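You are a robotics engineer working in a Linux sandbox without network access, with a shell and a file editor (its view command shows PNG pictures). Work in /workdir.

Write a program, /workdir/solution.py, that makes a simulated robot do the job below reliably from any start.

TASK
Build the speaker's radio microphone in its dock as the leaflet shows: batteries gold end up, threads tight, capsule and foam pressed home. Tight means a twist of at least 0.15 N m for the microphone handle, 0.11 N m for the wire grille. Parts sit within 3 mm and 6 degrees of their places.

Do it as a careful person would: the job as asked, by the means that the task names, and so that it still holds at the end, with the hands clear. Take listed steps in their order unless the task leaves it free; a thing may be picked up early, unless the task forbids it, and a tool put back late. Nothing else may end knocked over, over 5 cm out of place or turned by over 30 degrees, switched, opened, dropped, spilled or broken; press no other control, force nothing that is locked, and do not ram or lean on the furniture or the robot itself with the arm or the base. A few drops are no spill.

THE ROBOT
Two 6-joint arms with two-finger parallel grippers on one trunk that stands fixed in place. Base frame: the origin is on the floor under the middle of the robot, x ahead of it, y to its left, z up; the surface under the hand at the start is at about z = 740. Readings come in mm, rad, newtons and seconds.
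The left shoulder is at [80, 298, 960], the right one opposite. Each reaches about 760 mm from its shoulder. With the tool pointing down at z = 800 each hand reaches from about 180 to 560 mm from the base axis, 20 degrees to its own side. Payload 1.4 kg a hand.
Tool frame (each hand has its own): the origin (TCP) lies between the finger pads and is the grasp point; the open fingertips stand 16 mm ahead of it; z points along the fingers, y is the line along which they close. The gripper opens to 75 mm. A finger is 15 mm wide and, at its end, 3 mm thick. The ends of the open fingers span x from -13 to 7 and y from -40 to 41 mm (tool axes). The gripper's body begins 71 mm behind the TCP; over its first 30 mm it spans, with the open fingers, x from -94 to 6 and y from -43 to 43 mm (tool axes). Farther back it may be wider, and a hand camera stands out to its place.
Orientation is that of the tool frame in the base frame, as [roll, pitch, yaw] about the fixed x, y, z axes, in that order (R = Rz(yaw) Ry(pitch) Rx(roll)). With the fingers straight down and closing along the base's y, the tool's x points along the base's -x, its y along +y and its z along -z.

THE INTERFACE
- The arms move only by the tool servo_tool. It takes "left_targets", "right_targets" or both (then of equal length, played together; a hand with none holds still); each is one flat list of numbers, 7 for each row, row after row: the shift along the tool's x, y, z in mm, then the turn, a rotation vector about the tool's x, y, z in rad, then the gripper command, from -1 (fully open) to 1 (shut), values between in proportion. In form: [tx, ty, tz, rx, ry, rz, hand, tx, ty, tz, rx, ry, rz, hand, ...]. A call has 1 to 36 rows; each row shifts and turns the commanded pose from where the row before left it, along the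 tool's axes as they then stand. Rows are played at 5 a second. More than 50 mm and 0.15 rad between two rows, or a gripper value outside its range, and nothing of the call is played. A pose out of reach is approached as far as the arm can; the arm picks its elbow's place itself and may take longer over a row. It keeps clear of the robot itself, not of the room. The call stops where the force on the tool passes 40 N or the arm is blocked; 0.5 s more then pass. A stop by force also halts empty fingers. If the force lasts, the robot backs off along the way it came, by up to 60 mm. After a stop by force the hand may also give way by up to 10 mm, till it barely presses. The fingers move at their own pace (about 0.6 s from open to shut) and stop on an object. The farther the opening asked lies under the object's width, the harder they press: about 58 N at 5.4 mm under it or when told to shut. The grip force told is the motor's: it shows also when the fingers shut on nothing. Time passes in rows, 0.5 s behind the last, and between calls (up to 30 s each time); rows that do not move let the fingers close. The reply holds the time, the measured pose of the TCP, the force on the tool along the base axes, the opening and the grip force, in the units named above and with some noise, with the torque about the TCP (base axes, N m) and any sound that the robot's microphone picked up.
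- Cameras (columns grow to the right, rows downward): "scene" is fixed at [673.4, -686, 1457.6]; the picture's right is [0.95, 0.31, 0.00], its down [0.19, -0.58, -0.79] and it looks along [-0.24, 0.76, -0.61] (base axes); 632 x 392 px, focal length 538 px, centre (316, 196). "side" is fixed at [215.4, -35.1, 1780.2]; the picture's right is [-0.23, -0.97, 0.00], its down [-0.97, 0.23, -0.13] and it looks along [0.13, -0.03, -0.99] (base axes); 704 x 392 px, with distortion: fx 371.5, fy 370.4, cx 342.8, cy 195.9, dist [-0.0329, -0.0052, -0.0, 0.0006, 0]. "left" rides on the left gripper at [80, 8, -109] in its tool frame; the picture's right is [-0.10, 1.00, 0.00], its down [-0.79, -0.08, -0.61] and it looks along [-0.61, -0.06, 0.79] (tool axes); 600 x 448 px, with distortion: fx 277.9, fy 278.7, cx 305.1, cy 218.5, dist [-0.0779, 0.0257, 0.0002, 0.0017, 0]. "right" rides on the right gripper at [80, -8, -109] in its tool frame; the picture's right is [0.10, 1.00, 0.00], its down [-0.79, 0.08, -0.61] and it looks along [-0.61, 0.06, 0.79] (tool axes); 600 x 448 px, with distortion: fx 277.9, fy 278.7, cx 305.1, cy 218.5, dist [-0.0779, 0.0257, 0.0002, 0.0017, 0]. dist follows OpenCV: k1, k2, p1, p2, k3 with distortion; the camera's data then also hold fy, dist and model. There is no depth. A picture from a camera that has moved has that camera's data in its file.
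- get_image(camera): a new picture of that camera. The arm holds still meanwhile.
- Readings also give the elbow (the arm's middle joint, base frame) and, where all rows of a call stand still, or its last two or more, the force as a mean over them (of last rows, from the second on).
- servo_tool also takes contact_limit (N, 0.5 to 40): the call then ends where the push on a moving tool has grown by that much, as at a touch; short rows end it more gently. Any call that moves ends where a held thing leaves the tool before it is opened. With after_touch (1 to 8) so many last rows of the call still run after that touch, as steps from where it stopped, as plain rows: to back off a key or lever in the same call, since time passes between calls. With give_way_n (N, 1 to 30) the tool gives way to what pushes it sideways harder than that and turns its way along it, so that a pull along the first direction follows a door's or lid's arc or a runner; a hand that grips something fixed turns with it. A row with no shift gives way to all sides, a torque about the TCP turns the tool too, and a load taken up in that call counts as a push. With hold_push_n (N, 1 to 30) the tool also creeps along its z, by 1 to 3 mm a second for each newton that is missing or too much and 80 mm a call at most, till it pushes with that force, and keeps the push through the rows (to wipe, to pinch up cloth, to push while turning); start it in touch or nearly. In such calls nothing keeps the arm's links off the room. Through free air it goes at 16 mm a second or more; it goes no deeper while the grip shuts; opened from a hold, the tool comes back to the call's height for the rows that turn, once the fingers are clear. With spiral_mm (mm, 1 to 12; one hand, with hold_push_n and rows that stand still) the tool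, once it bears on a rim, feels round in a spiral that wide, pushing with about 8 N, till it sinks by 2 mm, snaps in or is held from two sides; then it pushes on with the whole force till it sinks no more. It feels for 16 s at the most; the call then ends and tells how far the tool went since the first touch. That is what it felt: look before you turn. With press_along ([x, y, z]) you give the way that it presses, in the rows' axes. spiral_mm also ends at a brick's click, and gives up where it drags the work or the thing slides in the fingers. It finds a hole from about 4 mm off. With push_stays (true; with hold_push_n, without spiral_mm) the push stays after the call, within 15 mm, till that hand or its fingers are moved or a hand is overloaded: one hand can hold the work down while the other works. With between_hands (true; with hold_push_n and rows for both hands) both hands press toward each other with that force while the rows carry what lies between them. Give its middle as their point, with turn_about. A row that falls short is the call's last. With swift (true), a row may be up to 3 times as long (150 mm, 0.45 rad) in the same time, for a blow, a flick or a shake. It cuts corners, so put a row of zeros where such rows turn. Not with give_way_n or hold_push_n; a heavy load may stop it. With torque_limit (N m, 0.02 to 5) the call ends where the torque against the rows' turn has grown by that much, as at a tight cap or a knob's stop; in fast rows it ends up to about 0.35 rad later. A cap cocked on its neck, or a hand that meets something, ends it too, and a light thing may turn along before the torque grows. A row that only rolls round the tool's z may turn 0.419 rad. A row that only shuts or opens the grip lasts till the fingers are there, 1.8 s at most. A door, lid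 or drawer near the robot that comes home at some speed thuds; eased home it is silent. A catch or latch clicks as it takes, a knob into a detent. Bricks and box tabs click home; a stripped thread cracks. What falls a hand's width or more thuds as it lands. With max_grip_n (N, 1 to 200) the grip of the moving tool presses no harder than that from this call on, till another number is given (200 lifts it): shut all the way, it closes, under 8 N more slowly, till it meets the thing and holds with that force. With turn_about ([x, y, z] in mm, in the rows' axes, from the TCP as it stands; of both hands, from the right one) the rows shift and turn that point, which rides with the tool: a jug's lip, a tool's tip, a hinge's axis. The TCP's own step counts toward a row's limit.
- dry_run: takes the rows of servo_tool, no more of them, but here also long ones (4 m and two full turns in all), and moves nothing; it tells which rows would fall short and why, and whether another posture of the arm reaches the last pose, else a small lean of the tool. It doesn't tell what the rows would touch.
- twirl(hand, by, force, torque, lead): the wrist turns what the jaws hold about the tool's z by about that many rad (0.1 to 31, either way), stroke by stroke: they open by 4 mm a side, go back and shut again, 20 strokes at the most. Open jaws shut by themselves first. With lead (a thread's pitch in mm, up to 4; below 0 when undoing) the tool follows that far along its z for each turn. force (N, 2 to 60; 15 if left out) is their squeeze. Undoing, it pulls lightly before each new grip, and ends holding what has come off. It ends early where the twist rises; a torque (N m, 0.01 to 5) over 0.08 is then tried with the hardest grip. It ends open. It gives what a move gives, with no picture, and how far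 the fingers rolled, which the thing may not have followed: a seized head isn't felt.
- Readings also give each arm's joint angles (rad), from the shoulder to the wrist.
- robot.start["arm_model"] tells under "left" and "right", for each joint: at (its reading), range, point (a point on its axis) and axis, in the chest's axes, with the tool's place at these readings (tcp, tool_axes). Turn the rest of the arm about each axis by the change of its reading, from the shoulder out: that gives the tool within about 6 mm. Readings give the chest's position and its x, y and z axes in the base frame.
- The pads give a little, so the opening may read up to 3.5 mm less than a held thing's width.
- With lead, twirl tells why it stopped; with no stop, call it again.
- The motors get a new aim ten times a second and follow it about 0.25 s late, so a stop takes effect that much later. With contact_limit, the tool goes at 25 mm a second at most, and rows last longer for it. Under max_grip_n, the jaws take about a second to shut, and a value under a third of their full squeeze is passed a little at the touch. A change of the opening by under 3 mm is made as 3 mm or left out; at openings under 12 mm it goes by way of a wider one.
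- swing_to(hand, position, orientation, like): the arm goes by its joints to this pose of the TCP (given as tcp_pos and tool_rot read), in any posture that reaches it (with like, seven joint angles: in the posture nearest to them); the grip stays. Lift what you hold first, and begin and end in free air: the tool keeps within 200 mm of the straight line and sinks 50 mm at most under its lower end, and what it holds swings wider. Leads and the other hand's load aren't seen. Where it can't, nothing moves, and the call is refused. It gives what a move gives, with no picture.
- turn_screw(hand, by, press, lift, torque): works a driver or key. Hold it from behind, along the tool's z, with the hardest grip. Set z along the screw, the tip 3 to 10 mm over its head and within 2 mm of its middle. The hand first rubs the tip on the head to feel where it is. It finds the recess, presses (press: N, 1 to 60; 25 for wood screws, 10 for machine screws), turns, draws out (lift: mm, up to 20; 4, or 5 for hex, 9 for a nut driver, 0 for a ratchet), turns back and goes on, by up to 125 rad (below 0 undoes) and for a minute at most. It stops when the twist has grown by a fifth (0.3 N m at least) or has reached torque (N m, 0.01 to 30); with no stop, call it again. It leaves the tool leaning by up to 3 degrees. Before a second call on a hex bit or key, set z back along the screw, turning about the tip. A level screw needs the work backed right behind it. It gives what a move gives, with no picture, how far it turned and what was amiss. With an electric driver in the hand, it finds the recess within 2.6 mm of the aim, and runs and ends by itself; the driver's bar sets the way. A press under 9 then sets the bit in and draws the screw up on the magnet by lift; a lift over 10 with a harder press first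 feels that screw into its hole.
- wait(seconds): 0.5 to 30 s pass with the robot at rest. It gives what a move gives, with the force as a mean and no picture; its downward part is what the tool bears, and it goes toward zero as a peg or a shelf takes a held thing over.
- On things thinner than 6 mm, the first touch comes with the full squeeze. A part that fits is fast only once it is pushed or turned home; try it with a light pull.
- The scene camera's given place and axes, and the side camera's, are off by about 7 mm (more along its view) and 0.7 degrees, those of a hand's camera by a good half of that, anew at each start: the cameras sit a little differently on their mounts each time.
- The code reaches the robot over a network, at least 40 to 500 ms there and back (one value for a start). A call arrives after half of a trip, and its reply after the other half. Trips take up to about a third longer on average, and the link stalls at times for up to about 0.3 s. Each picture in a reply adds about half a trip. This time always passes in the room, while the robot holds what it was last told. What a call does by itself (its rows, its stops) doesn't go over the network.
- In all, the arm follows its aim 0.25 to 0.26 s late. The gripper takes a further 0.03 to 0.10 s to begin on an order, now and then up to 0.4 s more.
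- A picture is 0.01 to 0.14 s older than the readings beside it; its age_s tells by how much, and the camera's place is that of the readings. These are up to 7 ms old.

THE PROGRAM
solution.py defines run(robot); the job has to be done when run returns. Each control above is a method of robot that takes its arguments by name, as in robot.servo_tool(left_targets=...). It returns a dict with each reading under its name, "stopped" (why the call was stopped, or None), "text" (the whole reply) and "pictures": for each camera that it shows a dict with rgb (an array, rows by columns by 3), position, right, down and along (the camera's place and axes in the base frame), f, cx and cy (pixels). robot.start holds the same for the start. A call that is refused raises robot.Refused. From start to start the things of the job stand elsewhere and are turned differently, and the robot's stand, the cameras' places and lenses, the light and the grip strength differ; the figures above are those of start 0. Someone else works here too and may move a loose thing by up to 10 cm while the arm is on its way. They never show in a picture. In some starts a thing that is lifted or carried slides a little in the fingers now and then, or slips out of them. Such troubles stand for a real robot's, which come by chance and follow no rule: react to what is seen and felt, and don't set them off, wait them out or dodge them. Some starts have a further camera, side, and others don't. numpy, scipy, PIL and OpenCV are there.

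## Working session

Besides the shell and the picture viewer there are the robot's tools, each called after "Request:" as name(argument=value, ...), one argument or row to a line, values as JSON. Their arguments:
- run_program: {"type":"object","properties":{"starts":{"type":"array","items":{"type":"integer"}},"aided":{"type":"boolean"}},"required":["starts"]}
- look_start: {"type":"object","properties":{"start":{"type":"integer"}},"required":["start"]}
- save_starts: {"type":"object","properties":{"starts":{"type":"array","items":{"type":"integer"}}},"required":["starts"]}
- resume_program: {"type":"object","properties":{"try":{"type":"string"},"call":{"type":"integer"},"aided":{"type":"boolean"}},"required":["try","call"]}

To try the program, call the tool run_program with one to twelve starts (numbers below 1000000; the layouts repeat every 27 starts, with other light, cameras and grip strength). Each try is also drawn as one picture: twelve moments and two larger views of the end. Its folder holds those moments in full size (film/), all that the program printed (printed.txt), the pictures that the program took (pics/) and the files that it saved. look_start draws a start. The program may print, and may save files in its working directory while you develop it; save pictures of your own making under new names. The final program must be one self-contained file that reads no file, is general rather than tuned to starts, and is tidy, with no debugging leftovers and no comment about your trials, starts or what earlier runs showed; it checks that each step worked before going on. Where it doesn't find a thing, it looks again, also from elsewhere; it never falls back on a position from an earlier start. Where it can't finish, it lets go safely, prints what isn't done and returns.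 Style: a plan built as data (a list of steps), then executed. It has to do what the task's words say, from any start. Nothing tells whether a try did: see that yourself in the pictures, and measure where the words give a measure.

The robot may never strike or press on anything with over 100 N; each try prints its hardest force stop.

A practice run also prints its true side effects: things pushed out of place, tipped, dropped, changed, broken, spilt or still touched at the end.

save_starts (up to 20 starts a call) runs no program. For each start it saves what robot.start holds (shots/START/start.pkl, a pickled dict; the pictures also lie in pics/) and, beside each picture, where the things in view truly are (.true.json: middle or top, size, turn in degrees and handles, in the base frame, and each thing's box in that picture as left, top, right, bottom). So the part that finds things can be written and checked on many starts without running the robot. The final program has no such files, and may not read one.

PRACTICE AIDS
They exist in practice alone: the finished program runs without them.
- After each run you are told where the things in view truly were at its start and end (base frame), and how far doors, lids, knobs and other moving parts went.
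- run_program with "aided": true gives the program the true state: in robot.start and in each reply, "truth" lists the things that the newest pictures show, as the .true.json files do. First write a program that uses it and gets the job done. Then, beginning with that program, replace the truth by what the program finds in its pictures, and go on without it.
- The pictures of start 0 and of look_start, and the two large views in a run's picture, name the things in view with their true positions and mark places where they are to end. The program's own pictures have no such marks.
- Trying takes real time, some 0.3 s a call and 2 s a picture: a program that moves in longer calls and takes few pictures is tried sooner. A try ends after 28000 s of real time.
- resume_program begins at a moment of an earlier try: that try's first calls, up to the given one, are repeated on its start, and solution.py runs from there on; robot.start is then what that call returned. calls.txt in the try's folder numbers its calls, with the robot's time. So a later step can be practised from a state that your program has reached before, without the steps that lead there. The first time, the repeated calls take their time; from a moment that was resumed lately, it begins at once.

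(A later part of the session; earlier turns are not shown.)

```bash
cd /workdir; cat src/h_finding.py src/k_job.py; cat tools/dev.py
```

```text
# ---------------------------------------------------------------- finding things

SURVEY = [(290, 330, 980, 0, 0), (420, 340, 980, 15, 25), (440, 190, 960, -40, 28),
          (400, 30, 950, -15, 25), (280, 30, 960, -55, 0), (270, 170, 970, 15, -3)]
SLOPES = {'dock': [0], 'barrel': [0, 90, 180], 'battery': [0, 90], 'handle': [90, 0, 180], 'six-sided ring': [0],
          'channel ring': [0], 'capsule': [90, 180, 0], 'grille': [0], 'foam': [0], 'cell holder': [0], 'capsule holder': [0]}
DEPTH = 220
Sighting = namedtuple('Sighting', 'score name view pixel attitude')


def resting(shape, place, attitude=np.eye(4)):
    """The pose on the table with that attitude and the shape's middle over `place`."""
    lowest = apply(attitude, shape.points - shape.middle)[:, 2].min()
    return frame([*place[:2], TABLE - lowest]) @ attitude @ frame(-shape.middle)


def attitudes(name):
    """The ways in which a thing may rest on the table, each as a list of its turns."""
    folds = SHAPES[name].folds
    for slope in np.radians(SLOPES[name]):
        if np.sin(slope) < .01:
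            yield turn(Z, np.radians(np.arange(0, 360 / folds, 12) if folds else [0])) @ turn(Y, slope)
        else:
            rolls = turn(Z, np.radians([0, 45, 90, 135] if folds else [0]))
            yield (turn(Z, np.radians(np.arange(0, 360, 15)))[:, None] @ turn(Y, slope) @ rolls).reshape(-1, 4, 4)


class Finder(Cell):
    """Finds things as patches of their colour that nothing known explains, and vets each find in other pictures."""

    def missing(self):
        return [t for t in self.things if t.pose is None]

    def recall(self, view):
        view.camera.parent.moved_to(view.reading)

    def under(self, view, pixel, shape, attitude):
        """The resting pose whose middle shows at that pixel."""
        C = view.camera.world()
        ray = C[:3, :3] @ view.picture.ray(pixel)
        drop = apply(resting(shape, (0, 0), attitude), shape.middle)[2] - C[2, 3]
        return resting(shape, C[:3, 3] + ray * drop / min(ray[2], -.05), attitude)

    def explained(self, view):
        """The pixels that known things and the hands cover."""
        mask = np.zeros(view.picture.classes.shape, np.uint8)
        for body in view.bodies:
            for solid in body.shape.solids if body.pose is not None else ():
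                P = apply(view.placed(body), solid.points)
                P = P[P[:, 2] > .5 * norm(P[:, :2])]
                if len(P) > 2:
                    cv2.fillConvexPoly(mask, cv2.convexHull(np.round(view.picture.pixel(P)).astype(np.int32)), 1)
        return cv2.dilate(mask, np.ones((5, 5), np.uint8)) > 0

    def patches(self, view, name, free):
        """The middles of the patches that have about the colour and size of that thing."""
        shape, pic, C = SHAPES[name], view.picture, view.camera.world()
        mask = (np.isin(pic.classes, shape.colours[shape.colours != OTHER]) & free).astype(np.uint8)
        mask = cv2.morphologyEx(mask, cv2.MORPH_CLOSE, np.ones((3, 3), np.uint8))
        if shape.radius > 20:
            mask = cv2.morphologyEx(mask, cv2.MORPH_OPEN, np.ones((3, 3), np.uint8))
        for u, v, w, h, area in cv2.connectedComponentsWithStats(mask)[2][1:]:
            if area >= 20:
                pixel = np.array([u + (w - 1) / 2, v + (h - 1) / 2])
                middle = apply(self.under(view, pixel, shape, frame()), shape.middle)
                corners = unit(pic.ray(pixel + np.array([[-w, 0], [w, 0], [0, -h], [0, h]]) / 2))
                span = norm(corners[::2] - corners[1::2]).max() * norm(middle - C[:3, 3])
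                if 120 < middle[0] < 820 and abs(middle[1]) < 620 and .7 < span / shape.size < 2.6:
                    yield pixel

    def sight(self, view, name, pixel):
        """The resting pose of that thing which fits best round a pixel."""
        shape, to_camera, found = SHAPES[name], inv(view.camera.world()), []
        for rank, turns in enumerate(attitudes(name)):
            W = self.under(view, pixel, shape, turns[0])
            blockers, middle, tries = view.blockers(shape, to_camera @ W), apply(W, shape.middle), []
            reach = int(min(3 + .35 * shape.size * view.picture.focal[0] / apply(to_camera, middle)[2], 25))
            for attitude in turns:
                line = view.outline(shape, to_camera @ frame(middle) @ attitude @ frame(-shape.middle), blockers, 4)
                if line and line.share > .5:
                    tries.append((*view.search(line.pixels, line.normals, (reach / 3.5) ** 2 * np.eye(2)), attitude))
            for shift, _, attitude in sorted(tries, key=lambda t: -t[1])[:3]:
                W = self.under(view, pixel + shift, shape, attitude)
                A = adjoint(inv(W) @ frame(apply(W, shape.middle)))
                fit = view.fit_shape(shape, to_camera @ W, blockers, A * np.square([3, 3, 5, .05, .05, .15]) @ A.T)
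                if fit and fit.count > 20:
                    found.append(Sighting(fit.score * fit.share ** .5 * .93 ** rank, name, view,
                                          view.picture.pixel(apply(to_camera @ W @ step(fit.step), shape.middle)), attitude))
        return max(found, key=lambda s: s.score, default=None)

    def vet(self, thing, sighting, views):
        """Takes a sighting into the belief if most other pictures that should show the thing bear it out."""
        before, view = self.belief.snapshot(), sighting.view
        thing.lay(self.under(view, sighting.pixel, thing.shape, sighting.attitude), 60, .2)
        view.pin(thing, sighting.pixel, 2)
        scores = []
        for other in sorted(views, key=lambda v: (v.camera is not view.camera, norm(v.reading - view.reading))):
            self.recall(other)
            fit = other.track(thing)
            if fit and fit.count > 20 and fit.share > .5:
                scores.append(fit.score)
        good = np.array(scores) > .5
        if good.sum() < max(2, .55 * len(good)):
            self.belief.restore(before)

    def hunt(self, views):
        """Looks for all missing things in those pictures."""
        sightings = []
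        for view in views:
            self.recall(view)
            free = ~self.explained(view)
            for name in dict.fromkeys(t.name for t in self.missing()):
                sightings += [self.sight(view, name, pixel) for pixel in self.patches(view, name, free)]
        vetted = []
        for s in sorted((s for s in sightings if s and s.score > .4), key=lambda s: -s.score):
            thing = next((t for t in self.missing() if t.name == s.name), None)
            if thing and vetted.count(thing) < 6:
                self.recall(s.view)
                middles = [apply(s.view.placed(t), t.shape.middle) for t in self.things if t.pose is not None]
                if all(norm(np.cross(m, unit(s.view.picture.ray(s.pixel)))) > 12 for m in middles):
                    vetted.append(thing)
                    self.vet(thing, s, views)
        for arm in self.arms:
            arm.read(self.reply)

    def sweep(self, shift=(0, 0, 0), yaw=0):
        """Pictures of the whole table from both hands."""
        views = []
        for arm in self.arms:
            self.park(self.other(arm))
            arm.opening = FULL_OPENING
            for x, y, z, heading, tilt in SURVEY:
                q = arm.ik(frame(np.add([x, y * arm.side, z], shift)) @ turn(Z, np.radians(heading + yaw) * arm.side)
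                           @ turn(Y, -np.radians(tilt)) @ DOWN)
                if arm.room(q) > .02 and self.clearance(arm, q[None], FULL_OPENING)[0] > 20:
                    self.travel(arm, q)
                    views.append(self.look(arm))
        return views

    def measure_field(self, views):
        """The field is where the things stand, widened to both sides as far as the table shows bare wood."""
        known = [t for t in self.things if t.pose is not None]
        middles = np.array([t.middle()[:2] for t in known])
        self.low, self.high = middles.min(0), middles.max(0)
        self.high[0] = max(t.middle()[0] + t.shape.radius * (t.pose[2, 2] > .9) for t in known)
        xs, ys = np.arange(self.low[0], self.low[0] + DEPTH, 6), np.arange(-480, 480, 6)
        P = np.stack(np.meshgrid(xs, ys, [TABLE]), -1).reshape(-1, 3)
        bare = np.min([t.shape.gap(apply(inv(t.world()), P)) for t in known], 0) < 12
        for view in views:
            self.recall(view)
            Q = apply(inv(view.camera.world()), P)
            uv = view.picture.pixel(Q)
            bare |= (Q[:, 2] > .7 * norm(Q[:, :2])) & view.picture.inside(uv) & (view.picture.class_at(uv) == WOOD)
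        ends = np.r_[-480, ys[bare.reshape(len(ys), -1).mean(1) < .9], 480]
        self.low[1] = min(self.low[1], ends[ends < self.low[1]].max(initial=-480) + 12)
        self.high[1] = max(self.high[1], ends[ends > self.high[1]].min(initial=480) - 12)
        for arm in self.arms:
            arm.read(self.reply)

    def survey(self):
        views = []
        for shift, yaw in (((0, 0, 0), 0), ((25, 40, -15), 30), ((25, -40, -15), -25)):
            views += self.sweep(shift, yaw)
            for _ in range(2):
                self.hunt(views)
            if not any(t.name in PARTS for t in self.missing()):
                break
        if len(self.missing()) < len(self.things):
            self.measure_field(views)
# ---------------------------------------------------------------- the job

Step = namedtuple('Step', 'part host seat finish amount')
PLAN = [
    Step('dock', None, None, None, None),
    Step('barrel', 'dock', (0, 0, 9.3), None, None),
    Step('battery', 'barrel', (-7.98, 0, 39), None, None),
    Step('battery', 'barrel', (7.98, 0, 39), None, None),
    Step('handle', 'barrel', (0, 0, 65.8), 'screw', .35),
    Step('six-sided ring', 'handle', (0, 0, 78.2), None, None),
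    Step('channel ring', 'handle', (0, 0, 87), None, None),
    Step('capsule', 'handle', (0, 0, 96.6), 'press', 4),
    Step('grille', 'handle', (0, 0, 96), 'screw', .3),
    Step('foam', 'grille', (0, 0, 13.5), 'press', 22),
]


class Job(Builder):
    def named(self, name):
        return next(t for t in self.things if t.name == name)

    def do(self, step, thing):
        if step.host is None:
            site = self.site(thing)
            if norm((site - thing.world())[:2, 3]) > 5:
                self.set_down(self.fetch(thing, Goal(site, 40)), site)
            return
        self.heard = ''
        arm = self.place(thing, self.named(step.host), frame(step.seat))
        self.confirm(arm, thing)
        if step.finish:
            arm = getattr(self, step.finish)(thing, step.amount)
            self.confirm(arm, thing)
# development harness: loads src/*.py into one namespace, adds logging and truth helpers
import glob, pickle, time, sys, os
import types
if 'mic' not in sys.modules:
    sys.modules['mic'] = types.ModuleType('mic')
    for _f in sorted(glob.glob('/workdir/src/*.py')): exec(compile(open(_f).read(), _f, 'exec'), sys.modules['mic'].__dict__)
from mic import *
import mic
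np.set_printoptions(precision=1, suppress=True, linewidth=170)
LONG = {'microphone dock': 'dock', 'battery barrel': 'barrel', 'slim battery': 'battery', 'six-sided ring': 'six-sided ring', 'channel ring': 'channel ring', 'microphone handle': 'handle', 'microphone capsule': 'capsule', 'wire grille': 'grille', 'foam windscreen': 'foam', 'cell holder': 'cell holder', 'capsule holder': 'capsule holder'}
def tpose(t):
    n = LONG[t['name']]; S = SHAPES[n]; yaw = np.radians(t['yaw'])
    if t['tilt'] < 45: return frame([*t['centre'][:2], t['foot_top_z'][0]]) @ turn(Z, yaw)
    c = np.array(t['centre'], float); c[2] = 740 + S.radius
    return frame(c) @ turn(Z, yaw + np.pi) @ turn(Y, np.pi / 2) @ frame(-S.middle)
class Spy:
    """wraps the robot; logs every call and reply"""
    def __init__(s, robot):
        s.robot, s.start, s.Refused, s.log, s.T = robot, robot.start, robot.Refused, [('start', {}, robot.start)], {}
        s.note(robot.start)
    def note(s, r):
        t = r.get('truth') or []
        for n in set(x['name'] for x in t):
            if n in LONG: s.T[LONG[n]] = [x for x in t if x['name'] == n]
    def __getattr__(s, name):
        def f(**k):
            r = getattr(s.robot, name)(**k); s.log.append((name, k, r)); s.note(r)
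            if r.get('stopped'): print('   [%d] stopped: %s' % (len(s.log) - 1, r['stopped']))
            return r
        return f
    def save(s): pickle.dump(s.log, open('log.pkl', 'wb'))
    def extra(s):
        return ' | '.join(l for l in s.log[-1][2]['text'].split('\n') if not l.startswith(('stops so', 'left_', 'right_', 'chest', 'time', 'left joints', 'right joints')))
class Replay:
    """plays a log back as a robot"""
    class Refused(Exception): pass
    def __init__(s, path): s.log = pickle.load(open(path, 'rb')); s.start = s.log[0][2]; s.i = 0
    def __getattr__(s, name):
        def f(**k):
            s.i += 1; assert s.log[s.i][0] == name, (s.i, name, s.log[s.i][0]); return s.log[s.i][2]
        return f
def seed(cell, truth, spread=8):
    for t in truth or []:
        if t['name'] in LONG:
            same = [x for x in cell.things if x.name == LONG[t['name']]]; T = tpose(t)
            if any(x.pose is not None and (len(same) == 1 or norm(x.world()[:3, 3] - T[:3, 3]) < 35) for x in same): continue
            for x in same:
                if x.pose is None: x.lay(T, spread, .05); break
def draw(view, s=2, g=.7):
    pic = view.picture; im = cv2.resize((255 * (pic.rgb / 255.) ** g).astype(np.uint8), None, fx=s, fy=s, interpolation=cv2.INTER_CUBIC)
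    for t in view.bodies:
        if t.pose is None or t.name == 'palm': continue
        o = view.outline(*view.setting(t), 3.5)
        if o:
            for u in o.pixels: cv2.circle(im, tuple(np.round((u + .5) * s - .5).astype(int)), 1, (255, 0, 255), -1)
    return im
def save(im, path): cv2.imwrite(path, im[..., ::-1])
def sheet(ims, cols, path):
    h = max(i.shape[0] for i in ims); w = max(i.shape[1] for i in ims); S = np.zeros(((len(ims) + cols - 1) // cols * h, cols * w, 3), np.uint8)
    for n, i in enumerate(ims): S[n // cols * h:n // cols * h + i.shape[0], n % cols * w:n % cols * w + i.shape[1]] = i
    save(S, path)
def replay_views(path, seeding=True):
    """feeds a log's readings and pictures through the estimator (no grasps)"""
    R = Replay(path); c = Cell(R); seed(c, R.start.get('truth'))
    for i, (name, k, r) in enumerate(R.log[1:], 1):
        if name == 'get_image':
            if k['camera'] not in ('left', 'right'): continue
            R.i = i - 1; v = c.look(c.arms[k['camera'] == 'right']); yield c, v, r; seed(c, r.get('truth'))
        elif 'left_tcp_pos' in r:
            for a in c.arms: a.read(r)

def checkpoint(c, spy, tag):
    r, c.robot, rep, c.reply = c.robot, None, c.reply, None; c.calls = len(spy.log) - 1 + spy.__dict__.get('base', 0)
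    pickle.dump(c, open(f'cp_{tag}.pkl', 'wb')); c.robot, c.reply = r, rep
    print(f'== checkpoint {tag} at call {c.calls}')
def restore(path, spy, calls=None):
    c = pickle.load(open(path, 'rb')); c.robot = spy; spy.base = calls or c.calls; c.reply = spy.start
    for t in c.things: t.shape = SHAPES[t.name]
    return c
def aided_survey(c, spy):
    seed(c, spy.start.get('truth'))
    for a in c.arms: c.park(a)
    for a in c.arms:
        for T in c.survey_poses(a):
            q = a.ik(T)
            if a.room(q) > .02: c.travel(a, q); c.look(a); seed(c, spy.log[-1][2].get('truth'))
        c.park(a)
    c.measure_field()
def part(c, n, i=0): return [t for t in c.things if t.name == n][i]
def tell(c, spy, *things):
    for t in things:
        if t.name not in spy.T: continue
        W = t.world(); x = min(spy.T[t.name], key=lambda x: norm(x['centre'] - t.middle()))
        print('    %s est %s tilt %.1f yaw %.0f | true %s tilt %s yaw %s z %s' % (t.name, t.middle(), np.degrees(np.arccos(min(1, W[2, 2]))), np.degrees(np.arctan2(W[1, 0], W[0, 0])), x['centre'], x['tilt'], x['yaw'], x['foot_top_z']))
def scores(v): return ' '.join('%s %.2f' % (t.name[:7], f.score) for t, f in v.seen.items())

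def tr(spy, *names): return ' '.join('%s %s z%s t%s y%.0f' % (n[:4], x['centre'][:2], x['foot_top_z'][0], x['tilt'], x['yaw']) for n in names for x in spy.T.get(n, []))
```

```bash
cd /workdir; cat src/i_handling.py src/j_mating.py
```

```text
# ---------------------------------------------------------------- choosing grasps

Grip = namedtuple('Grip', 'width force heights slant')
GRIPS = {
    'dock': Grip(62, 58, [24], .9), 'barrel': Grip(36, 45, [56, 42], .7), 'battery': Grip(13.4, 25, [42, 28], .7),
    'handle': Grip(38, 58, [66, 45], 1.6), 'six-sided ring': Grip(44, 1, [5], .6), 'channel ring': Grip(39.7, 15, [5], .6),
    'capsule': Grip(22.4, 45, [20], 1.6), 'grille': Grip(47.4, 40, [27], .6), 'foam': Grip(58.5, 3, [20], .8),
}
SPINS = turn(Z, np.arange(24) * np.pi / 12)
PITCHES = np.radians([0, 7, -7, *range(15, 136, 15), *range(-15, -136, -15)])
PAD_SPOTS = [(0, 0), (0, 6), (0, 11), (2, 13), (-2, 13)]
HOP = 7.
DEPTH = 220
Goal = namedtuple('Goal', 'pose rise')
Choice = namedtuple('Choice', 'cost arm grasp opening stop')


def grasps(name, opening):
    """Tool poses on a part, by spin and kind, with the cost of each and each kind's slant to the part's axis."""
    kinds = [(h, pitch, x, ahead) for h in GRIPS[name].heights for pitch in PITCHES for x, ahead in PAD_SPOTS]
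    h, pitch, x, ahead = np.transpose(kinds)
    G = frame(h[:, None] * Z) @ turn(Y, pitch) @ DOWN @ frame(-np.c_[x, 0 * x, ahead])
    balls = hand_balls(opening + 7 * (name == 'six-sided ring'))
    clear = (SHAPES[name].gap(apply(G, balls[:, :3])) - balls[:, 3]).min(1) > 1
    on_flats = (np.arange(24) % 4 == 2) | (SHAPES[name].folds != 6)
    cost = np.where(on_flats[:, None], ahead / 12 + .1 * (h != h[0]), np.inf)
    return SPINS[:, None] @ G[clear], cost[:, clear], np.abs(pitch[clear])


def raised(T, by):
    return frame(np.asarray(by, float)[..., None] * Z) @ T


def headroom(shape, W, T):
    """How far the hand must rise from T for its fingertips to clear a shape at W."""
    top = apply(W, shape.skin)[..., 2].max(-1)
    return np.maximum(top - apply(T, [[-6, 0, 15], [7, 0, 15]])[..., 2].min(-1) + 14, 40)


class Planner(Finder):
    """Finds the hand and grasp that bring a part to its goal, by way of the table where no single grasp serves."""

    def stack(self):
        return [t for t in self.things if t.name == 'dock' or isinstance(t.parent, Thing)]

    def strain(self, arm, T, rise, opening):
        """A cost for working at each tool pose and `rise` above it; endless where that cannot be done."""
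        balls = hand_balls(opening)
        lowest = (T[..., 2, :3] @ balls[:, :3].T - balls[:, 3] * np.where(balls[:, 3] > 4, 1.5, 1)).min(-1)
        fine = (lowest + T[..., 2, 3] > TABLE + .4) & (T[..., 2, 2] < .05)
        T, rise = T[fine], np.broadcast_to(rise, fine.shape)[fine]
        cost = np.full(fine.shape, np.inf)
        if len(T):
            room = np.minimum(arm.room(arm.ik(T)), arm.room(arm.ik(raised(T, rise))))
            cost[fine] = np.where(room > .03, 8 * np.maximum(.15 - room, 0) + 2 * (1 + T[:, 2, 2]), np.inf)
        return cost

    def crowding(self, arm, T, rise, opening, own=(), close=()):
        """A cost for the nearness of things on the way down to each tool pose; fingers may come near `close` ones."""
        gap = np.full(len(T), np.inf)
        for share in (0, .5, 1):
            q = np.nan_to_num(arm.ik(raised(T, share * np.asarray(rise))))
            gap = np.minimum(gap, self.clearance(arm, q, opening, [*own, *close], alone=True))
        balls = hand_balls(opening)
        for thing in close:
            if thing not in own:
                gaps = thing.shape.gap(apply(inv(thing.world()) @ raised(T, 3), balls[:, :3])) - balls[:, 3]
                gap = np.minimum(gap, (gaps + np.where(balls[:, 3] < 4, 3, -3)).min(1).clip(max=5) * 3 - 6)
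        return np.where(gap > 3, np.maximum(14 - gap, 0) / 5, np.inf)

    def workable(self, arm, T, rise, opening, own=(), close=()):
        cost = self.strain(arm, T, rise, opening)
        fine = np.isfinite(cost)
        if fine.any():
            cost[fine] += self.crowding(arm, T[fine], np.broadcast_to(rise, fine.shape)[fine], opening, own, close)
        return cost

    def free_spots(self, thing, margin):
        """Places on the table among the things, with the gap that a thing's middle would have there."""
        xs = np.arange(self.low[0] + margin / 6, min(self.high[0] - margin, self.low[0] + DEPTH), 12)
        ys = np.arange(self.low[1] + margin, self.high[1] - margin, 12)
        P = np.stack(np.meshgrid(xs, ys, [TABLE + 5]), -1).reshape(-1, 3)
        others = [t for t in self.things if t.pose is not None and t is not thing and not t.parent]
        gaps = [norm((P - t.middle())[:, :2]) - t.shape.radius - 45 * (t.name == 'dock')
                if t.pose[2, 2] > .9 and t.name in PARTS else t.shape.gap(apply(inv(t.pose), P)) for t in others]
        return P, np.min(gaps, 0)

    def way_stations(self, thing):
        """Poses in which a part may be set down to be taken anew, upright or lying, each with a cost."""
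        P, gap = self.free_spots(thing, 25)
        gap = gap - max(thing.shape.size, 30)
        reach = np.sort([norm((P - arm.base.pose[:3, 3])[:, :2]) for arm in self.arms], 0)
        cost = np.maximum(45 - gap, 0) / 12 + np.maximum(reach[1] - 430, 0) / 120 + np.abs(reach[0] - 380) / 150
        cost[gap < 8] = np.inf
        may_lie = thing.world()[2, 2] < .9 and 'ring' not in thing.name
        stations = []
        for rank in range(8):
            i = cost.argmin()
            if np.isfinite(cost[i]):
                extra = max(45 - gap[i], 0) / 12
                stations.append((resting(thing.shape, P[i]), extra))
                if rank < 3 and may_lie:
                    stations += [(resting(thing.shape, P[i], heading, np.pi / 2), extra)
                                 for heading in np.arange(8) * np.pi / 4]
                cost[norm(P - P[i]) < 70] = np.inf
        return stations

    def options(self, thing, goal, opening):
        """All grasps, and by arm, spin and kind the cost of taking the part so, of going on from there, and where to."""
        grip, shape = GRIPS[thing.name], thing.shape
        G, grasp_cost, slant = grasps(thing.name, opening)

        def strains(pose):
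            T = pose @ G
            return np.array([self.strain(arm, T, headroom(shape, pose, T), opening) for arm in self.arms])

        now = strains(thing.world()) + grasp_cost
        T, fit = goal.pose @ G, slant <= grip.slant
        rise = np.maximum(headroom(shape, goal.pose, T), goal.rise)
        end = np.full(now.shape, np.inf)
        for a, arm in enumerate(self.arms):
            end[a][:, fit] = self.workable(arm, T[:, fit], rise[:, fit], grip.width + 8, [thing], self.stack())
        end += 4 * (slant / grip.slant) ** 2
        onward = free_end = end.min(1, keepdims=True)
        stops = [(None, np.tile(np.minimum(end[:, :12], end[:, 12:]), (1, 2, 1)) if thing.name == 'barrel' else free_end)]
        yield G, now, stops
        stations = self.way_stations(thing)
        there = [strains(pose).min(1, keepdims=True) + extra for pose, extra in stations]
        for _ in range(2):
            rest = [(cost + grasp_cost.min(0) + onward).min() + HOP for cost in there]
            onward = np.min([free_end] + [cost + r for cost, r in zip(there, rest)], 0)
        yield G, now, stops + [(pose, cost + r) for (pose, _), cost, r in zip(stations, there, rest)]

    def choose(self, thing, goal):
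        best, W = Choice(np.inf, None, None, None, None), thing.world()
        for spare, penalty in ((22, 0), (9, 4)):
            opening = min(GRIPS[thing.name].width + spare, FULL_OPENING)
            for G, now, stops in self.options(thing, goal, opening):
                onward = np.array([np.broadcast_to(cost, now.shape) for _, cost in stops])
                for a, arm in enumerate(self.arms):
                    total = now[a] + onward[:, a].min(0) + penalty
                    order = np.argsort(total, None)
                    for first in range(0, len(order), 100):
                        i = np.unravel_index(order[first:first + 100], total.shape)
                        if total[i][0] < best.cost:
                            T = W @ G[i]
                            near = self.stack() if thing.parent else ()
                            cost = total[i] + self.crowding(arm, T, headroom(thing.shape, W, T), opening, [thing], near)
                            k = cost.argmin()
                            if cost[k] < best.cost:
                                stop = stops[onward[:, a, i[0][k], i[1][k]].argmin()][0]
                                best = Choice(cost[k], arm, G[i][k], opening, stop)
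                if best.cost < HOP + 2 + penalty:
                    return best
        if best.arm is None:
            raise Setback(f'no hand can take the {thing.name}')
        return best

    def shadow(self, thing, P):
        """What it would cost the grasp of a part to have the microphone standing at each of those places."""
        opening, W = min(GRIPS[thing.name].width + 12, FULL_OPENING), thing.world()
        G, grasp_cost, slant = grasps(thing.name, opening)
        T, grasp_cost = W @ G, grasp_cost + np.where(slant > GRIPS[thing.name].slant, HOP, 0)
        costs = []
        for arm in self.arms:
            cost = self.strain(arm, T, 40, opening) + grasp_cost
            fine = np.flatnonzero(np.isfinite(cost))
            fine = fine[::len(fine) // 150 + 1]
            if len(fine):
                poses = T.reshape(-1, 4, 4)[fine]
                cost = cost.ravel()[fine] + self.crowding(arm, poses, 40, opening, [thing, self.things[0]])
                centres, r = arm.balls(arm.ik(poses), opening)
                for C, c in zip(centres[:, r > 6], cost):
                    width = np.where(C[:, 2] - r[r > 6] < TABLE + 25, 56, 28) + r[r > 6] - 300 * (C[:, 2] > TABLE + 270)
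                    gap = (norm(P[:, None, :2] - C[:, :2]) - width).min(1)
                    costs.append(c + np.where(gap > 4, np.maximum(30 - gap, 0) / 10, 30))
        costs = np.min(costs + [np.full(len(P), 40)], 0)
        return costs - costs.min()

    def site(self, dock):
        """Where the dock should stand: in good reach from above, and out of the way to the other parts."""
        P, gap = self.free_spots(dock, 56)
        P, gap = np.vstack([P[gap > 64], dock.middle()]), np.r_[gap[gap > 64], 100]
        reach = np.sort([norm((P - arm.base.pose[:3, 3])[:, :2]) for arm in self.arms], 0)
        cost = np.maximum(reach[0] - 330, 0) ** 2 / 800 + np.maximum(270 - reach[0], 0) / 15
        cost += np.maximum(reach[1] - 480, 0) / 40 + np.maximum(90 - gap, 0) / 10 + np.maximum(290 - P[:, 0], 0) / 15
        cost[:-1] += 4
        for thing in self.things[1:len(PARTS)]:
            if thing.pose is not None:
                cost += self.shadow(thing, P)
        return frame([*P[cost.argmin(), :2], TABLE])


# ---------------------------------------------------------------- picking and placing

class Handler(Planner):
    def come_down(self, arm, goal):
        """Lowers the open hand, the last stretch slowly."""
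        self.slide(arm, raised(goal, 9), .45)
        self.slide(arm, goal, .15)
        self.settle(arm, goal, 2.2, 2)
        if norm((arm.world() - goal)[:3, 3]) > 6:
            raise Setback(f'something is in the way of the {arm.name} hand')

    def holds(self, arm, thing):
        return -12 < arm.width - GRIPS[thing.name].width < 5 and arm.width > 7

    def pick(self, arm, thing, grasp, opening):
        self.park(self.other(arm))
        arm.opening = opening
        planned = thing.world() @ grasp
        rise = headroom(thing.shape, thing.world(), planned)
        self.travel(arm, arm.reach(raised(planned, rise)))
        self.confirm(arm, thing)
        goal = thing.world() @ grasp
        if norm((goal - planned)[:3, 3]) > 8:
            raise Setback(f'the {thing.name} has moved')
        self.settle(arm, raised(goal, rise), 4, 1)
        self.come_down(arm, goal)
        self.grip(arm, 0, max_grip_n=GRIPS[thing.name].force)
        if not self.holds(arm, thing):
            raise Setback(f'the {thing.name} was missed')
        held = inv(arm.world()) @ thing.world()
        axis = held[:3, 2]
        held = turn(np.cross(axis, unit(axis * [1, 0, 1])), 1., apply(held, thing.shape.middle)) @ held
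        held[1, 3] = 0
        thing.put(arm, held, [1, .3, .8, .01, .025, .03], frame())
        arm.load = thing
        self.slide(arm, raised(goal, rise), .5)
        self.settle(arm, raised(goal, rise), 6, 2)
        self.confirm(arm, thing)

    def carry(self, arm, poses, rise):
        """Brings the held part over the best of those poses, and tells which that is."""
        thing = arm.load
        T = poses @ inv(thing.pose)
        cost = self.workable(arm, T, np.maximum(headroom(thing.shape, poses, T), rise), arm.width + 8, [thing], self.stack())
        cost += .3 * np.abs(np.nan_to_num(arm.ik(T)[:, 5]))
        i = cost.argmin()
        if not np.isfinite(cost[i]):
            raise Setback(f'the {thing.name} cannot be put there as it is held')
        self.travel(arm, arm.reach(raised(T[i], rise)))
        self.confirm(arm, thing)
        return i

    def let_go(self, arm, thing, spare=16):
        """Opens, and lifts the hand clear of the part."""
        self.grip(arm, GRIPS[thing.name].width + spare)
        arm.load = None
        self.slide(arm, raised(arm.world(), headroom(thing.shape, thing.world(), arm.world())), .45)

    def set_down(self, arm, pose):
        thing = arm.load
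        pose = pose @ SPINS[self.carry(arm, pose @ SPINS, 40)]
        goal = pose @ inv(thing.pose)
        self.slide(arm, raised(goal, 8), .45)
        self.settle(arm, raised(goal, 8), 3, 1)
        self.slide(arm, raised(goal, -2.5), .12, free=False)
        self.follow(arm, [arm.q], free=False, push=WEIGHTS.get(thing.name, 0) + .5)
        thing.lay(pose, 3, .06)
        self.let_go(arm, thing)
        self.confirm(arm, thing)

    def fetch(self, thing, goal):
        """Gets a part into a hand that can take it to its goal."""
        for _ in range(5):
            choice = self.choose(thing, goal)
            self.pick(choice.arm, thing, choice.grasp, choice.opening)
            if choice.stop is None:
                return choice.arm
            self.set_down(choice.arm, choice.stop)
        raise Setback(f'the {thing.name} does not come into a fit grasp')

    def confirm(self, arm, thing):
        return self.look(arm)
# ---------------------------------------------------------------- joining parts

Mate = namedtuple('Mate', 'mouth rest')
MATES = {'barrel': Mate(20.3, 0), 'battery': Mate(38, 18), 'handle': Mate(11, 3.5), 'six-sided ring': Mate(26.6, 0),
         'channel ring': Mate(18.3, 0), 'capsule': Mate(8.6, .6), 'grille': Mate(8.7, 4), 'foam': Mate(24, 1)}
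OVERHANG = {'handle': 12, 'grille': 23, 'foam': 14}
TIP = frame([-.5, 0, -15.2])


class Builder(Handler):
    def jostle(self):
        """After a touch the dock may have shifted, and the barrel has come back upright in it."""
        for thing in self.stack():
            if thing.name == 'dock':
                thing.loosen(thing.spread([.7, .7, 0, 0, 0, .01]))
            elif thing.name == 'barrel':
                thing.put(thing.parent, thing.seat, [.3, .3, .2, .004, .004, .025])

    def line_up(self, arm, goal):
        """Holds the part at a goal that each new picture may correct."""
        for _ in range(3):
            self.slide(arm, goal(), .3)
            self.settle(arm, goal(), 1.3, 2)
            self.confirm(arm, arm.load)
            if norm(unstep(inv(goal()) @ arm.world()) * [1, 1, 1, 60, 60, 30]) < 2.2:
                break

    def insert(self, arm, host, seat):
        """Lowers the held part onto its host, feeling for the way in where it lands on the rim."""
        thing = arm.load
        mouth, rest = MATES[thing.name]

        def tool(height, shift=(0, 0)):
            return frame([*shift, height]) @ host.world() @ seat @ inv(thing.pose)

        def height():
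            return (arm.world() - tool(0))[2, 3]

        self.line_up(arm, lambda: tool(mouth + OVERHANG.get(thing.name, 0) + 6))
        for attempt in range(10):
            shift = min(.3 * attempt, 1.5) * turn(Z, 2.4 * attempt)[:2, 0]
            inside = mouth - min(3.5, (mouth - rest) / 2) + .15 * attempt
            if attempt or thing.name in OVERHANG:
                self.line_up(arm, lambda: tool(mouth + 5))
            self.slide(arm, tool(mouth - 8, shift), .1, free=False)
            for radius in (2, 3.5):
                if height() > inside:
                    ring = radius * turn(Z, np.arange(9) * np.pi / 4 + attempt)[:, :2, 0]
                    self.follow(arm, [arm.reach(tool(mouth - 7, s)) for s in (*ring, (0, 0))], free=False)
            if height() < inside:
                self.slide(arm, tool(rest - 3), .12, free=False)
                if height() < rest + 4:
                    return
            self.jostle()
        raise Setback(f'the {thing.name} does not go in')

    def place(self, thing, host, seat):
        """Takes a part to its seat on the host and leaves it there."""
        mouth, rest = MATES[thing.name]
        rise = mouth + OVERHANG.get(thing.name, 0) + 18 - rest
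        arm = self.fetch(thing, Goal(raised(host.world() @ seat, rest), rise))
        seats = seat @ (SPINS[::12] if thing.name == 'barrel' else SPINS)
        seat = seats[self.carry(arm, raised(host.world() @ seats, rest), rise)]
        self.insert(arm, host, seat)
        self.follow(arm, [arm.q], free=False, push=WEIGHTS.get(thing.name, 0) + .5)
        thing.seat = seat
        thing.put(host, raised(seat, rest * (thing.name != 'battery')), [.3, .3, .6, .008, .008, .1])
        self.jostle()
        self.let_go(arm, thing, 8 if thing.name == 'battery' else 14)
        return arm

    def best_stroke(self, thing, opening):
        """The arm and the longest run of tool poses, clockwise, in which a hand can turn a part on the stack."""
        grip, count, best = GRIPS[thing.name], 60, (0, None, None)
        upright = frame(thing.world()[:3, 3])
        for arm in self.arms:
            for pitch in PITCHES[:4].tolist() + [-PITCHES[3], .5, -.5]:
                T = upright @ turn(Z, -np.arange(count) * 2 * np.pi / count) @ frame(grip.heights[0] * Z) @ turn(Y, pitch) @ DOWN
                fine = np.isfinite(self.workable(arm, T, 6, opening, self.stack()))
                for first in np.flatnonzero(fine & ~np.roll(fine, 1)):
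                    length = np.roll(fine, -first).argmin()
                    worth = length / (1 + 5 * abs(pitch))
                    if worth > best[0] and length > 5:
                        best = worth, arm, np.roll(T, -first, 0)[:length]
        if best[1] is None:
            raise Setback(f'no hand can turn the {thing.name}')
        return best[1:]

    def screw(self, thing, torque):
        """Runs a part down its thread stroke by stroke, then tightens it in small steps till the wrist feels the torque."""
        opening = GRIPS[thing.name].width + 14
        arm, stroke = self.best_stroke(thing, opening)
        rises = headroom(thing.shape, thing.world(), stroke)
        entry = (self.strain(arm, stroke, rises, opening).clip(max=50) + np.arange(len(stroke)) / 100).argmin()
        self.park(self.other(arm))
        arm.opening = opening
        self.travel(arm, arm.reach(raised(stroke[entry], rises[entry])))
        stroke = inv(frame(thing.world()[:3, 3])) @ stroke
        self.confirm(arm, thing)
        stroke = frame(thing.world()[:3, 3]) @ stroke
        self.come_down(arm, stroke[entry])
        path = np.array([arm.reach(T) for T in stroke])
        for _ in range(60):
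            at = norm(path - arm.q).argmin()
            if at:
                self.follow(arm, path[at - 1::-1])
            self.grip(arm, 0, max_grip_n=58)
            if not self.holds(arm, thing):
                raise Setback(f'the {thing.name} is not where it should be turned')
            tight = self.stroke(arm, thing, path, torque)
            self.grip(arm, opening)
            if tight or thing.turned > 30:
                break
        thing.put(thing.parent, thing.seat, [.3, .3, .5, .006, .006, .1])
        self.jostle()
        self.let_go(arm, thing, 14)
        if not tight:
            raise Setback(f'the thread of the {thing.name} does not take')
        return arm

    def stroke(self, arm, thing, path, torque):
        """One turn of the wrist; the push keeps the dock from turning along. Tells whether the thread is tight."""
        at, slack = 0., 9
        while at < len(path) - 1.6:
            before = at
            if slack > 6:
                self.follow(arm, path[int(at) + 1:], free=False, push=4, torque_limit=.1)
                at, slack = float(norm(path - arm.q).argmin()), 0
            else:
                at += .55
                self.follow(arm, [path[int(at)] + at % 1 * (path[int(at) + 1] - path[int(at)])], free=False, push=13)
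                slack = 0 if arm.twist > .12 else slack + 1
                if arm.twist > torque:
                    self.follow(arm, [arm.q], free=False)
                    return True
            thing.turned += (at - before) * np.pi / 30
        self.follow(arm, [arm.q], free=False)
        return False

    def press(self, thing, opening):
        """Presses a part home with the fingertips, harder and harder till it snaps."""
        top = frame(apply(thing.world(), (thing.shape.height - opening / 10) * Z))
        T = (top @ SPINS[:, None] @ turn(Y, PITCHES[:4]) @ DOWN @ TIP).reshape(-1, 4, 4)
        costs = [self.workable(arm, T, 25, opening, self.stack()) + 25 * (1 + T[:, 2, 2]) for arm in self.arms]
        a, i = np.unravel_index(np.argmin(costs), np.shape(costs))
        if not np.isfinite(costs[a][i]):
            raise Setback(f'no hand can press the {thing.name}')
        arm, touch = self.arms[a], inv(thing.world()) @ T[i]
        self.park(self.other(arm))
        arm.opening = opening
        self.travel(arm, arm.reach(raised(T[i], 25)))
        self.confirm(arm, thing)
        touch = thing.world() @ touch
        self.slide(arm, raised(touch, 6), .3)
        self.settle(arm, raised(touch, 6), 1.5)
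        self.slide(arm, raised(touch, -4), .1, free=False)
        q, level, push = arm.q, arm.world()[2, 3], 0.
        while arm.force[2] < (14 if 'snap' in self.heard else 31) and push < 48 and arm.world()[2, 3] > level - 16:
            push += 4
            self.follow(arm, [q], .3, free=False, push=push)
        pressed = 'snap' in self.heard or arm.force[2] >= 31
        self.follow(arm, [q], .5, free=False)
        thing.put(thing.parent, thing.seat, [.3, .3, .5, .006, .006, .1])
        self.jostle()
        self.slide(arm, raised(touch, 30), .45)
        if not pressed:
            raise Setback(f'the {thing.name} did not take the push')
        return arm
```

```bash
cd /workdir; cat tools/aided.py tools/ideal.py tools/det.py tools/common.py tools/ed.py; ls runs | tail -30; df -h . | tail -1
```

```text
exec(open('/workdir/tools/dev.py').read())
import traceback
class Aided(Job):
    def confirm(s, arm, thing):
        v = s.look(arm); f = v.seen.get(thing)
        print('  [%d] %s %s: %s w%.0f' % (len(s.robot.log) - 1 + s.robot.__dict__.get('base', 0), arm.name[0], thing.name, f and '%.2f/%d' % (f.score, f.count), arm.width), end=''); tell(s, s.robot, thing)
        return v
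mic.Aided = Aided; Aided.__module__ = 'mic'
def run(robot):
    sys.stdout = open('out.txt', 'w', buffering=1)
    spy = Spy(robot); c = Aided(spy)
    try:
        aided_survey(c, spy); checkpoint(c, spy, 'survey')
        for i, (step, thing) in enumerate(zip(PLAN, c.things)):
            c.do(step, thing); checkpoint(c, spy, str(i))
        for a in c.arms: c.park(a)
    except Exception: print(traceback.format_exc()[-900:])
    finally: spy.save()
# runs the whole plan on an ideal robot with true poses: checks that every layout can be planned
exec(open('/workdir/tools/dev.py').read())
import json
class Ideal(Job):
    def follow(s,arm,path,pace=1.,free=True,push=0.,**k):
        arm.moved_to(path[-1]-arm.error(arm.chain.weight(path[-1])-arm.usual_weight)); arm.force=np.array([0,0,push])
        arm.twist=1 if s.now.turned>12 else 0
    def grip(s,arm,opening,**k): arm.opening=min(opening,75); arm.width=min(opening,75) if opening else GRIPS[s.now.name].width
    def look(s,arm): pass
    def stroke(s,*a): return True
    def confirm(s,arm,thing): pass
    def choose(s,thing,goal):
        c=Job.choose(s,thing,goal); s.notes.append('%s%.0f%s'%(c.arm.name[0],c.cost,'' if c.opening>=min(75,GRIPS[thing.name].width+20) else 't')); return c
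    def best_stroke(s,*a):
        r=Job.best_stroke(s,*a); s.notes.append('(%d)'%len(r[1])); return r
class R: pass
def layout(st):
    r=R(); r.start=pickle.load(open(f'/workdir/shots/{st}/start.pkl','rb')); c=Ideal(r)
    for f in glob.glob(f'/workdir/shots/{st}/**/*.true.json',recursive=True):
        d=json.load(open(f)); seed(c,d if isinstance(d,list) else d['things'],.3)
    return c
if __name__=='__main__':
  for st in [int(x) for x in sys.argv[1:]] or range(27):
    c=layout(st); t0=time.process_time(); line=[]; c.now=c.things[0]
    miss=[t.name for t in c.things if t.pose is None]
    h,k=c.things[-2:]
    if h.pose is None: h.lay(frame([0,285,0])@k.pose,.3,.01)
    if k.pose is None: k.lay(frame([0,-285,0])@h.pose,.3,.01)
    c.measure_field(); c.low[1]=h.pose[1,3]-455; c.high[1]=h.pose[1,3]+215
    for a in c.arms: c.park(a)
    for step,thing in zip(PLAN,c.things):
        c.now=thing; c.notes=[]
        if thing.pose is None: continue
        try: c.do(step,thing)
        except Setback as e:
            c.notes.append('!!'+str(e))
            for a in c.arms: a.load=None; a.opening=a.width=75; a.moved_to(a.chain.ik(frame([250,a.side*480,1010])@turn(Z,.9*a.side)@DOWN))
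            if step.host: thing.seat=frame(step.seat); thing.put(c.named(step.host),thing.seat,np.zeros(6))
        line.append(thing.name[:3]+':'+'>'.join(c.notes))
    P=c.things[0].world()[:2,3]
    print(st,P.round(),'r%.0f'%min(norm(P-a.base.pose[:2,3]) for a in c.arms),' '.join(line),'%.0fs'%(time.process_time()-t0),miss or '',flush=True)
# offline detection on the survey part of logs
exec(open('/workdir/tools/dev.py').read())
def survey_views(path):
    R=Replay(path+'/log.pkl'); c=Finder(R); views=[]; truth=[]
    for i,(n,k,r) in enumerate(R.log[1:],1):
        truth+=r.get('truth') or []
        if n=='get_image':
            R.i=i-1; a=c.arms[k['camera']=='right']
            if i+1<len(R.log) and R.log[i+1][0]=='wait': continue
            a.has_crept=lambda d:False; views.append(c.look(a))
            if len(views)==12: break
        else:
            c.reply=r
            for a in c.arms: a.read(r)
    return c,views,truth
if __name__=='__main__':
  for path in sys.argv[1:]:
    c,views,truth=survey_views(path); t0=time.process_time(); log=[]
    vet=c.vet
    def spy(thing,s,views):
        vet(thing,s,views); log.append('%s%.2f%s'%(thing.name[:3] if 'hold' not in thing.name else 'H'+thing.name[:2],s.score,'' if thing.pose is not None else '!'))
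    c.vet=spy
    c.hunt(views); log.append('|'); c.hunt(views); c.measure_field(views); bad=[]; errs=[]
    for t in c.things:
        if t.pose is None: bad.append(t.name+' missing'); continue
        T=min((tpose(x) for x in truth if LONG.get(x['name'])==t.name),key=lambda T:norm(apply(T,t.shape.middle)-t.middle()))
        e=t.middle()-apply(T,t.shape.middle); errs.append(e); D=inv(T)@t.world(); tilt=np.degrees(np.arccos(min(D[2,2],1))); f=t.shape.folds
        yaw=f and (np.degrees(np.arctan2(D[1,0],D[0,0]))+180/f)%(360/f)-180/f
        if norm(e-np.median(errs,0))>4 or tilt>4 or abs(yaw)>4: bad.append('%s %s t%.0f y%.0f'%(t.name,e,tilt,yaw))
    h=c.things[-2].pose[:2,3] if c.things[-2].pose is not None else 0
    print(path[5:],'%.0fs'%(time.process_time()-t0),' '.join(log),'off',np.median(errs,0)[:2],'field',(c.low-h).round(),(c.high-h).round(),bad or '',flush=True)
import pickle, json, glob, os, numpy as np, cv2
from PIL import Image
def load(s): return pickle.load(open(f'/workdir/shots/{s}/start.pkl','rb'))
def truth(s):
    out={}
    L=[]
    for f in glob.glob(f'/workdir/shots/{s}/pics/*.true.json'):
        for t in json.load(open(f))['things']:
            k=(t['name'],tuple(t['centre']))
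            if k not in out: out[k]=t; L.append(t)
    return L
NAMES=['microphone dock','battery barrel','slim battery','six-sided ring','channel ring','microphone handle','microphone capsule','wire grille','foam windscreen','cell holder']
def sheet(ims,cols,path,scale=1):
    h=max(i.shape[0] for i in ims); w=max(i.shape[1] for i in ims)
    rows=(len(ims)+cols-1)//cols
    S=np.zeros((rows*h,cols*w,3),np.uint8)
    for n,i in enumerate(ims):
        S[n//cols*h:n//cols*h+i.shape[0],n%cols*w:n%cols*w+i.shape[1]]=i
    if scale!=1: S=cv2.resize(S,None,fx=scale,fy=scale,interpolation=cv2.INTER_CUBIC if scale>1 else cv2.INTER_AREA)
    Image.fromarray(S).save(path)
def sub(f,a,b):
    f='/workdir/'+f; s=open(f).read(); assert s.count(a)==1,(f,s.count(a),a); open(f,'w').write(s.replace(a,b))
def between(f,a,z,b):
    """replaces from a up to (not including) z"""
    f='/workdir/'+f; s=open(f).read(); assert s.count(a)==1,(f,s.count(a),a); i=s.index(a); j=s.index(z,i+1) if z else len(s); open(f,'w').write(s[:i]+b+s[j:])
003_start0
004_start0
005_start0
006_start12
006_start22
006_start5
007_start16
008_start16
009_start16
010_start16
011_start0
012_start16
013_start16
014_start16
015_start16
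016_start16
017_start16
018_start16
019_start16
020_start16
021_start16
022_start16
023_start16
024_start16
025_start0
025_start1
025_start3
025_start4
026_start0
/dev/vda        252G  2.8G   79G   4% /
```

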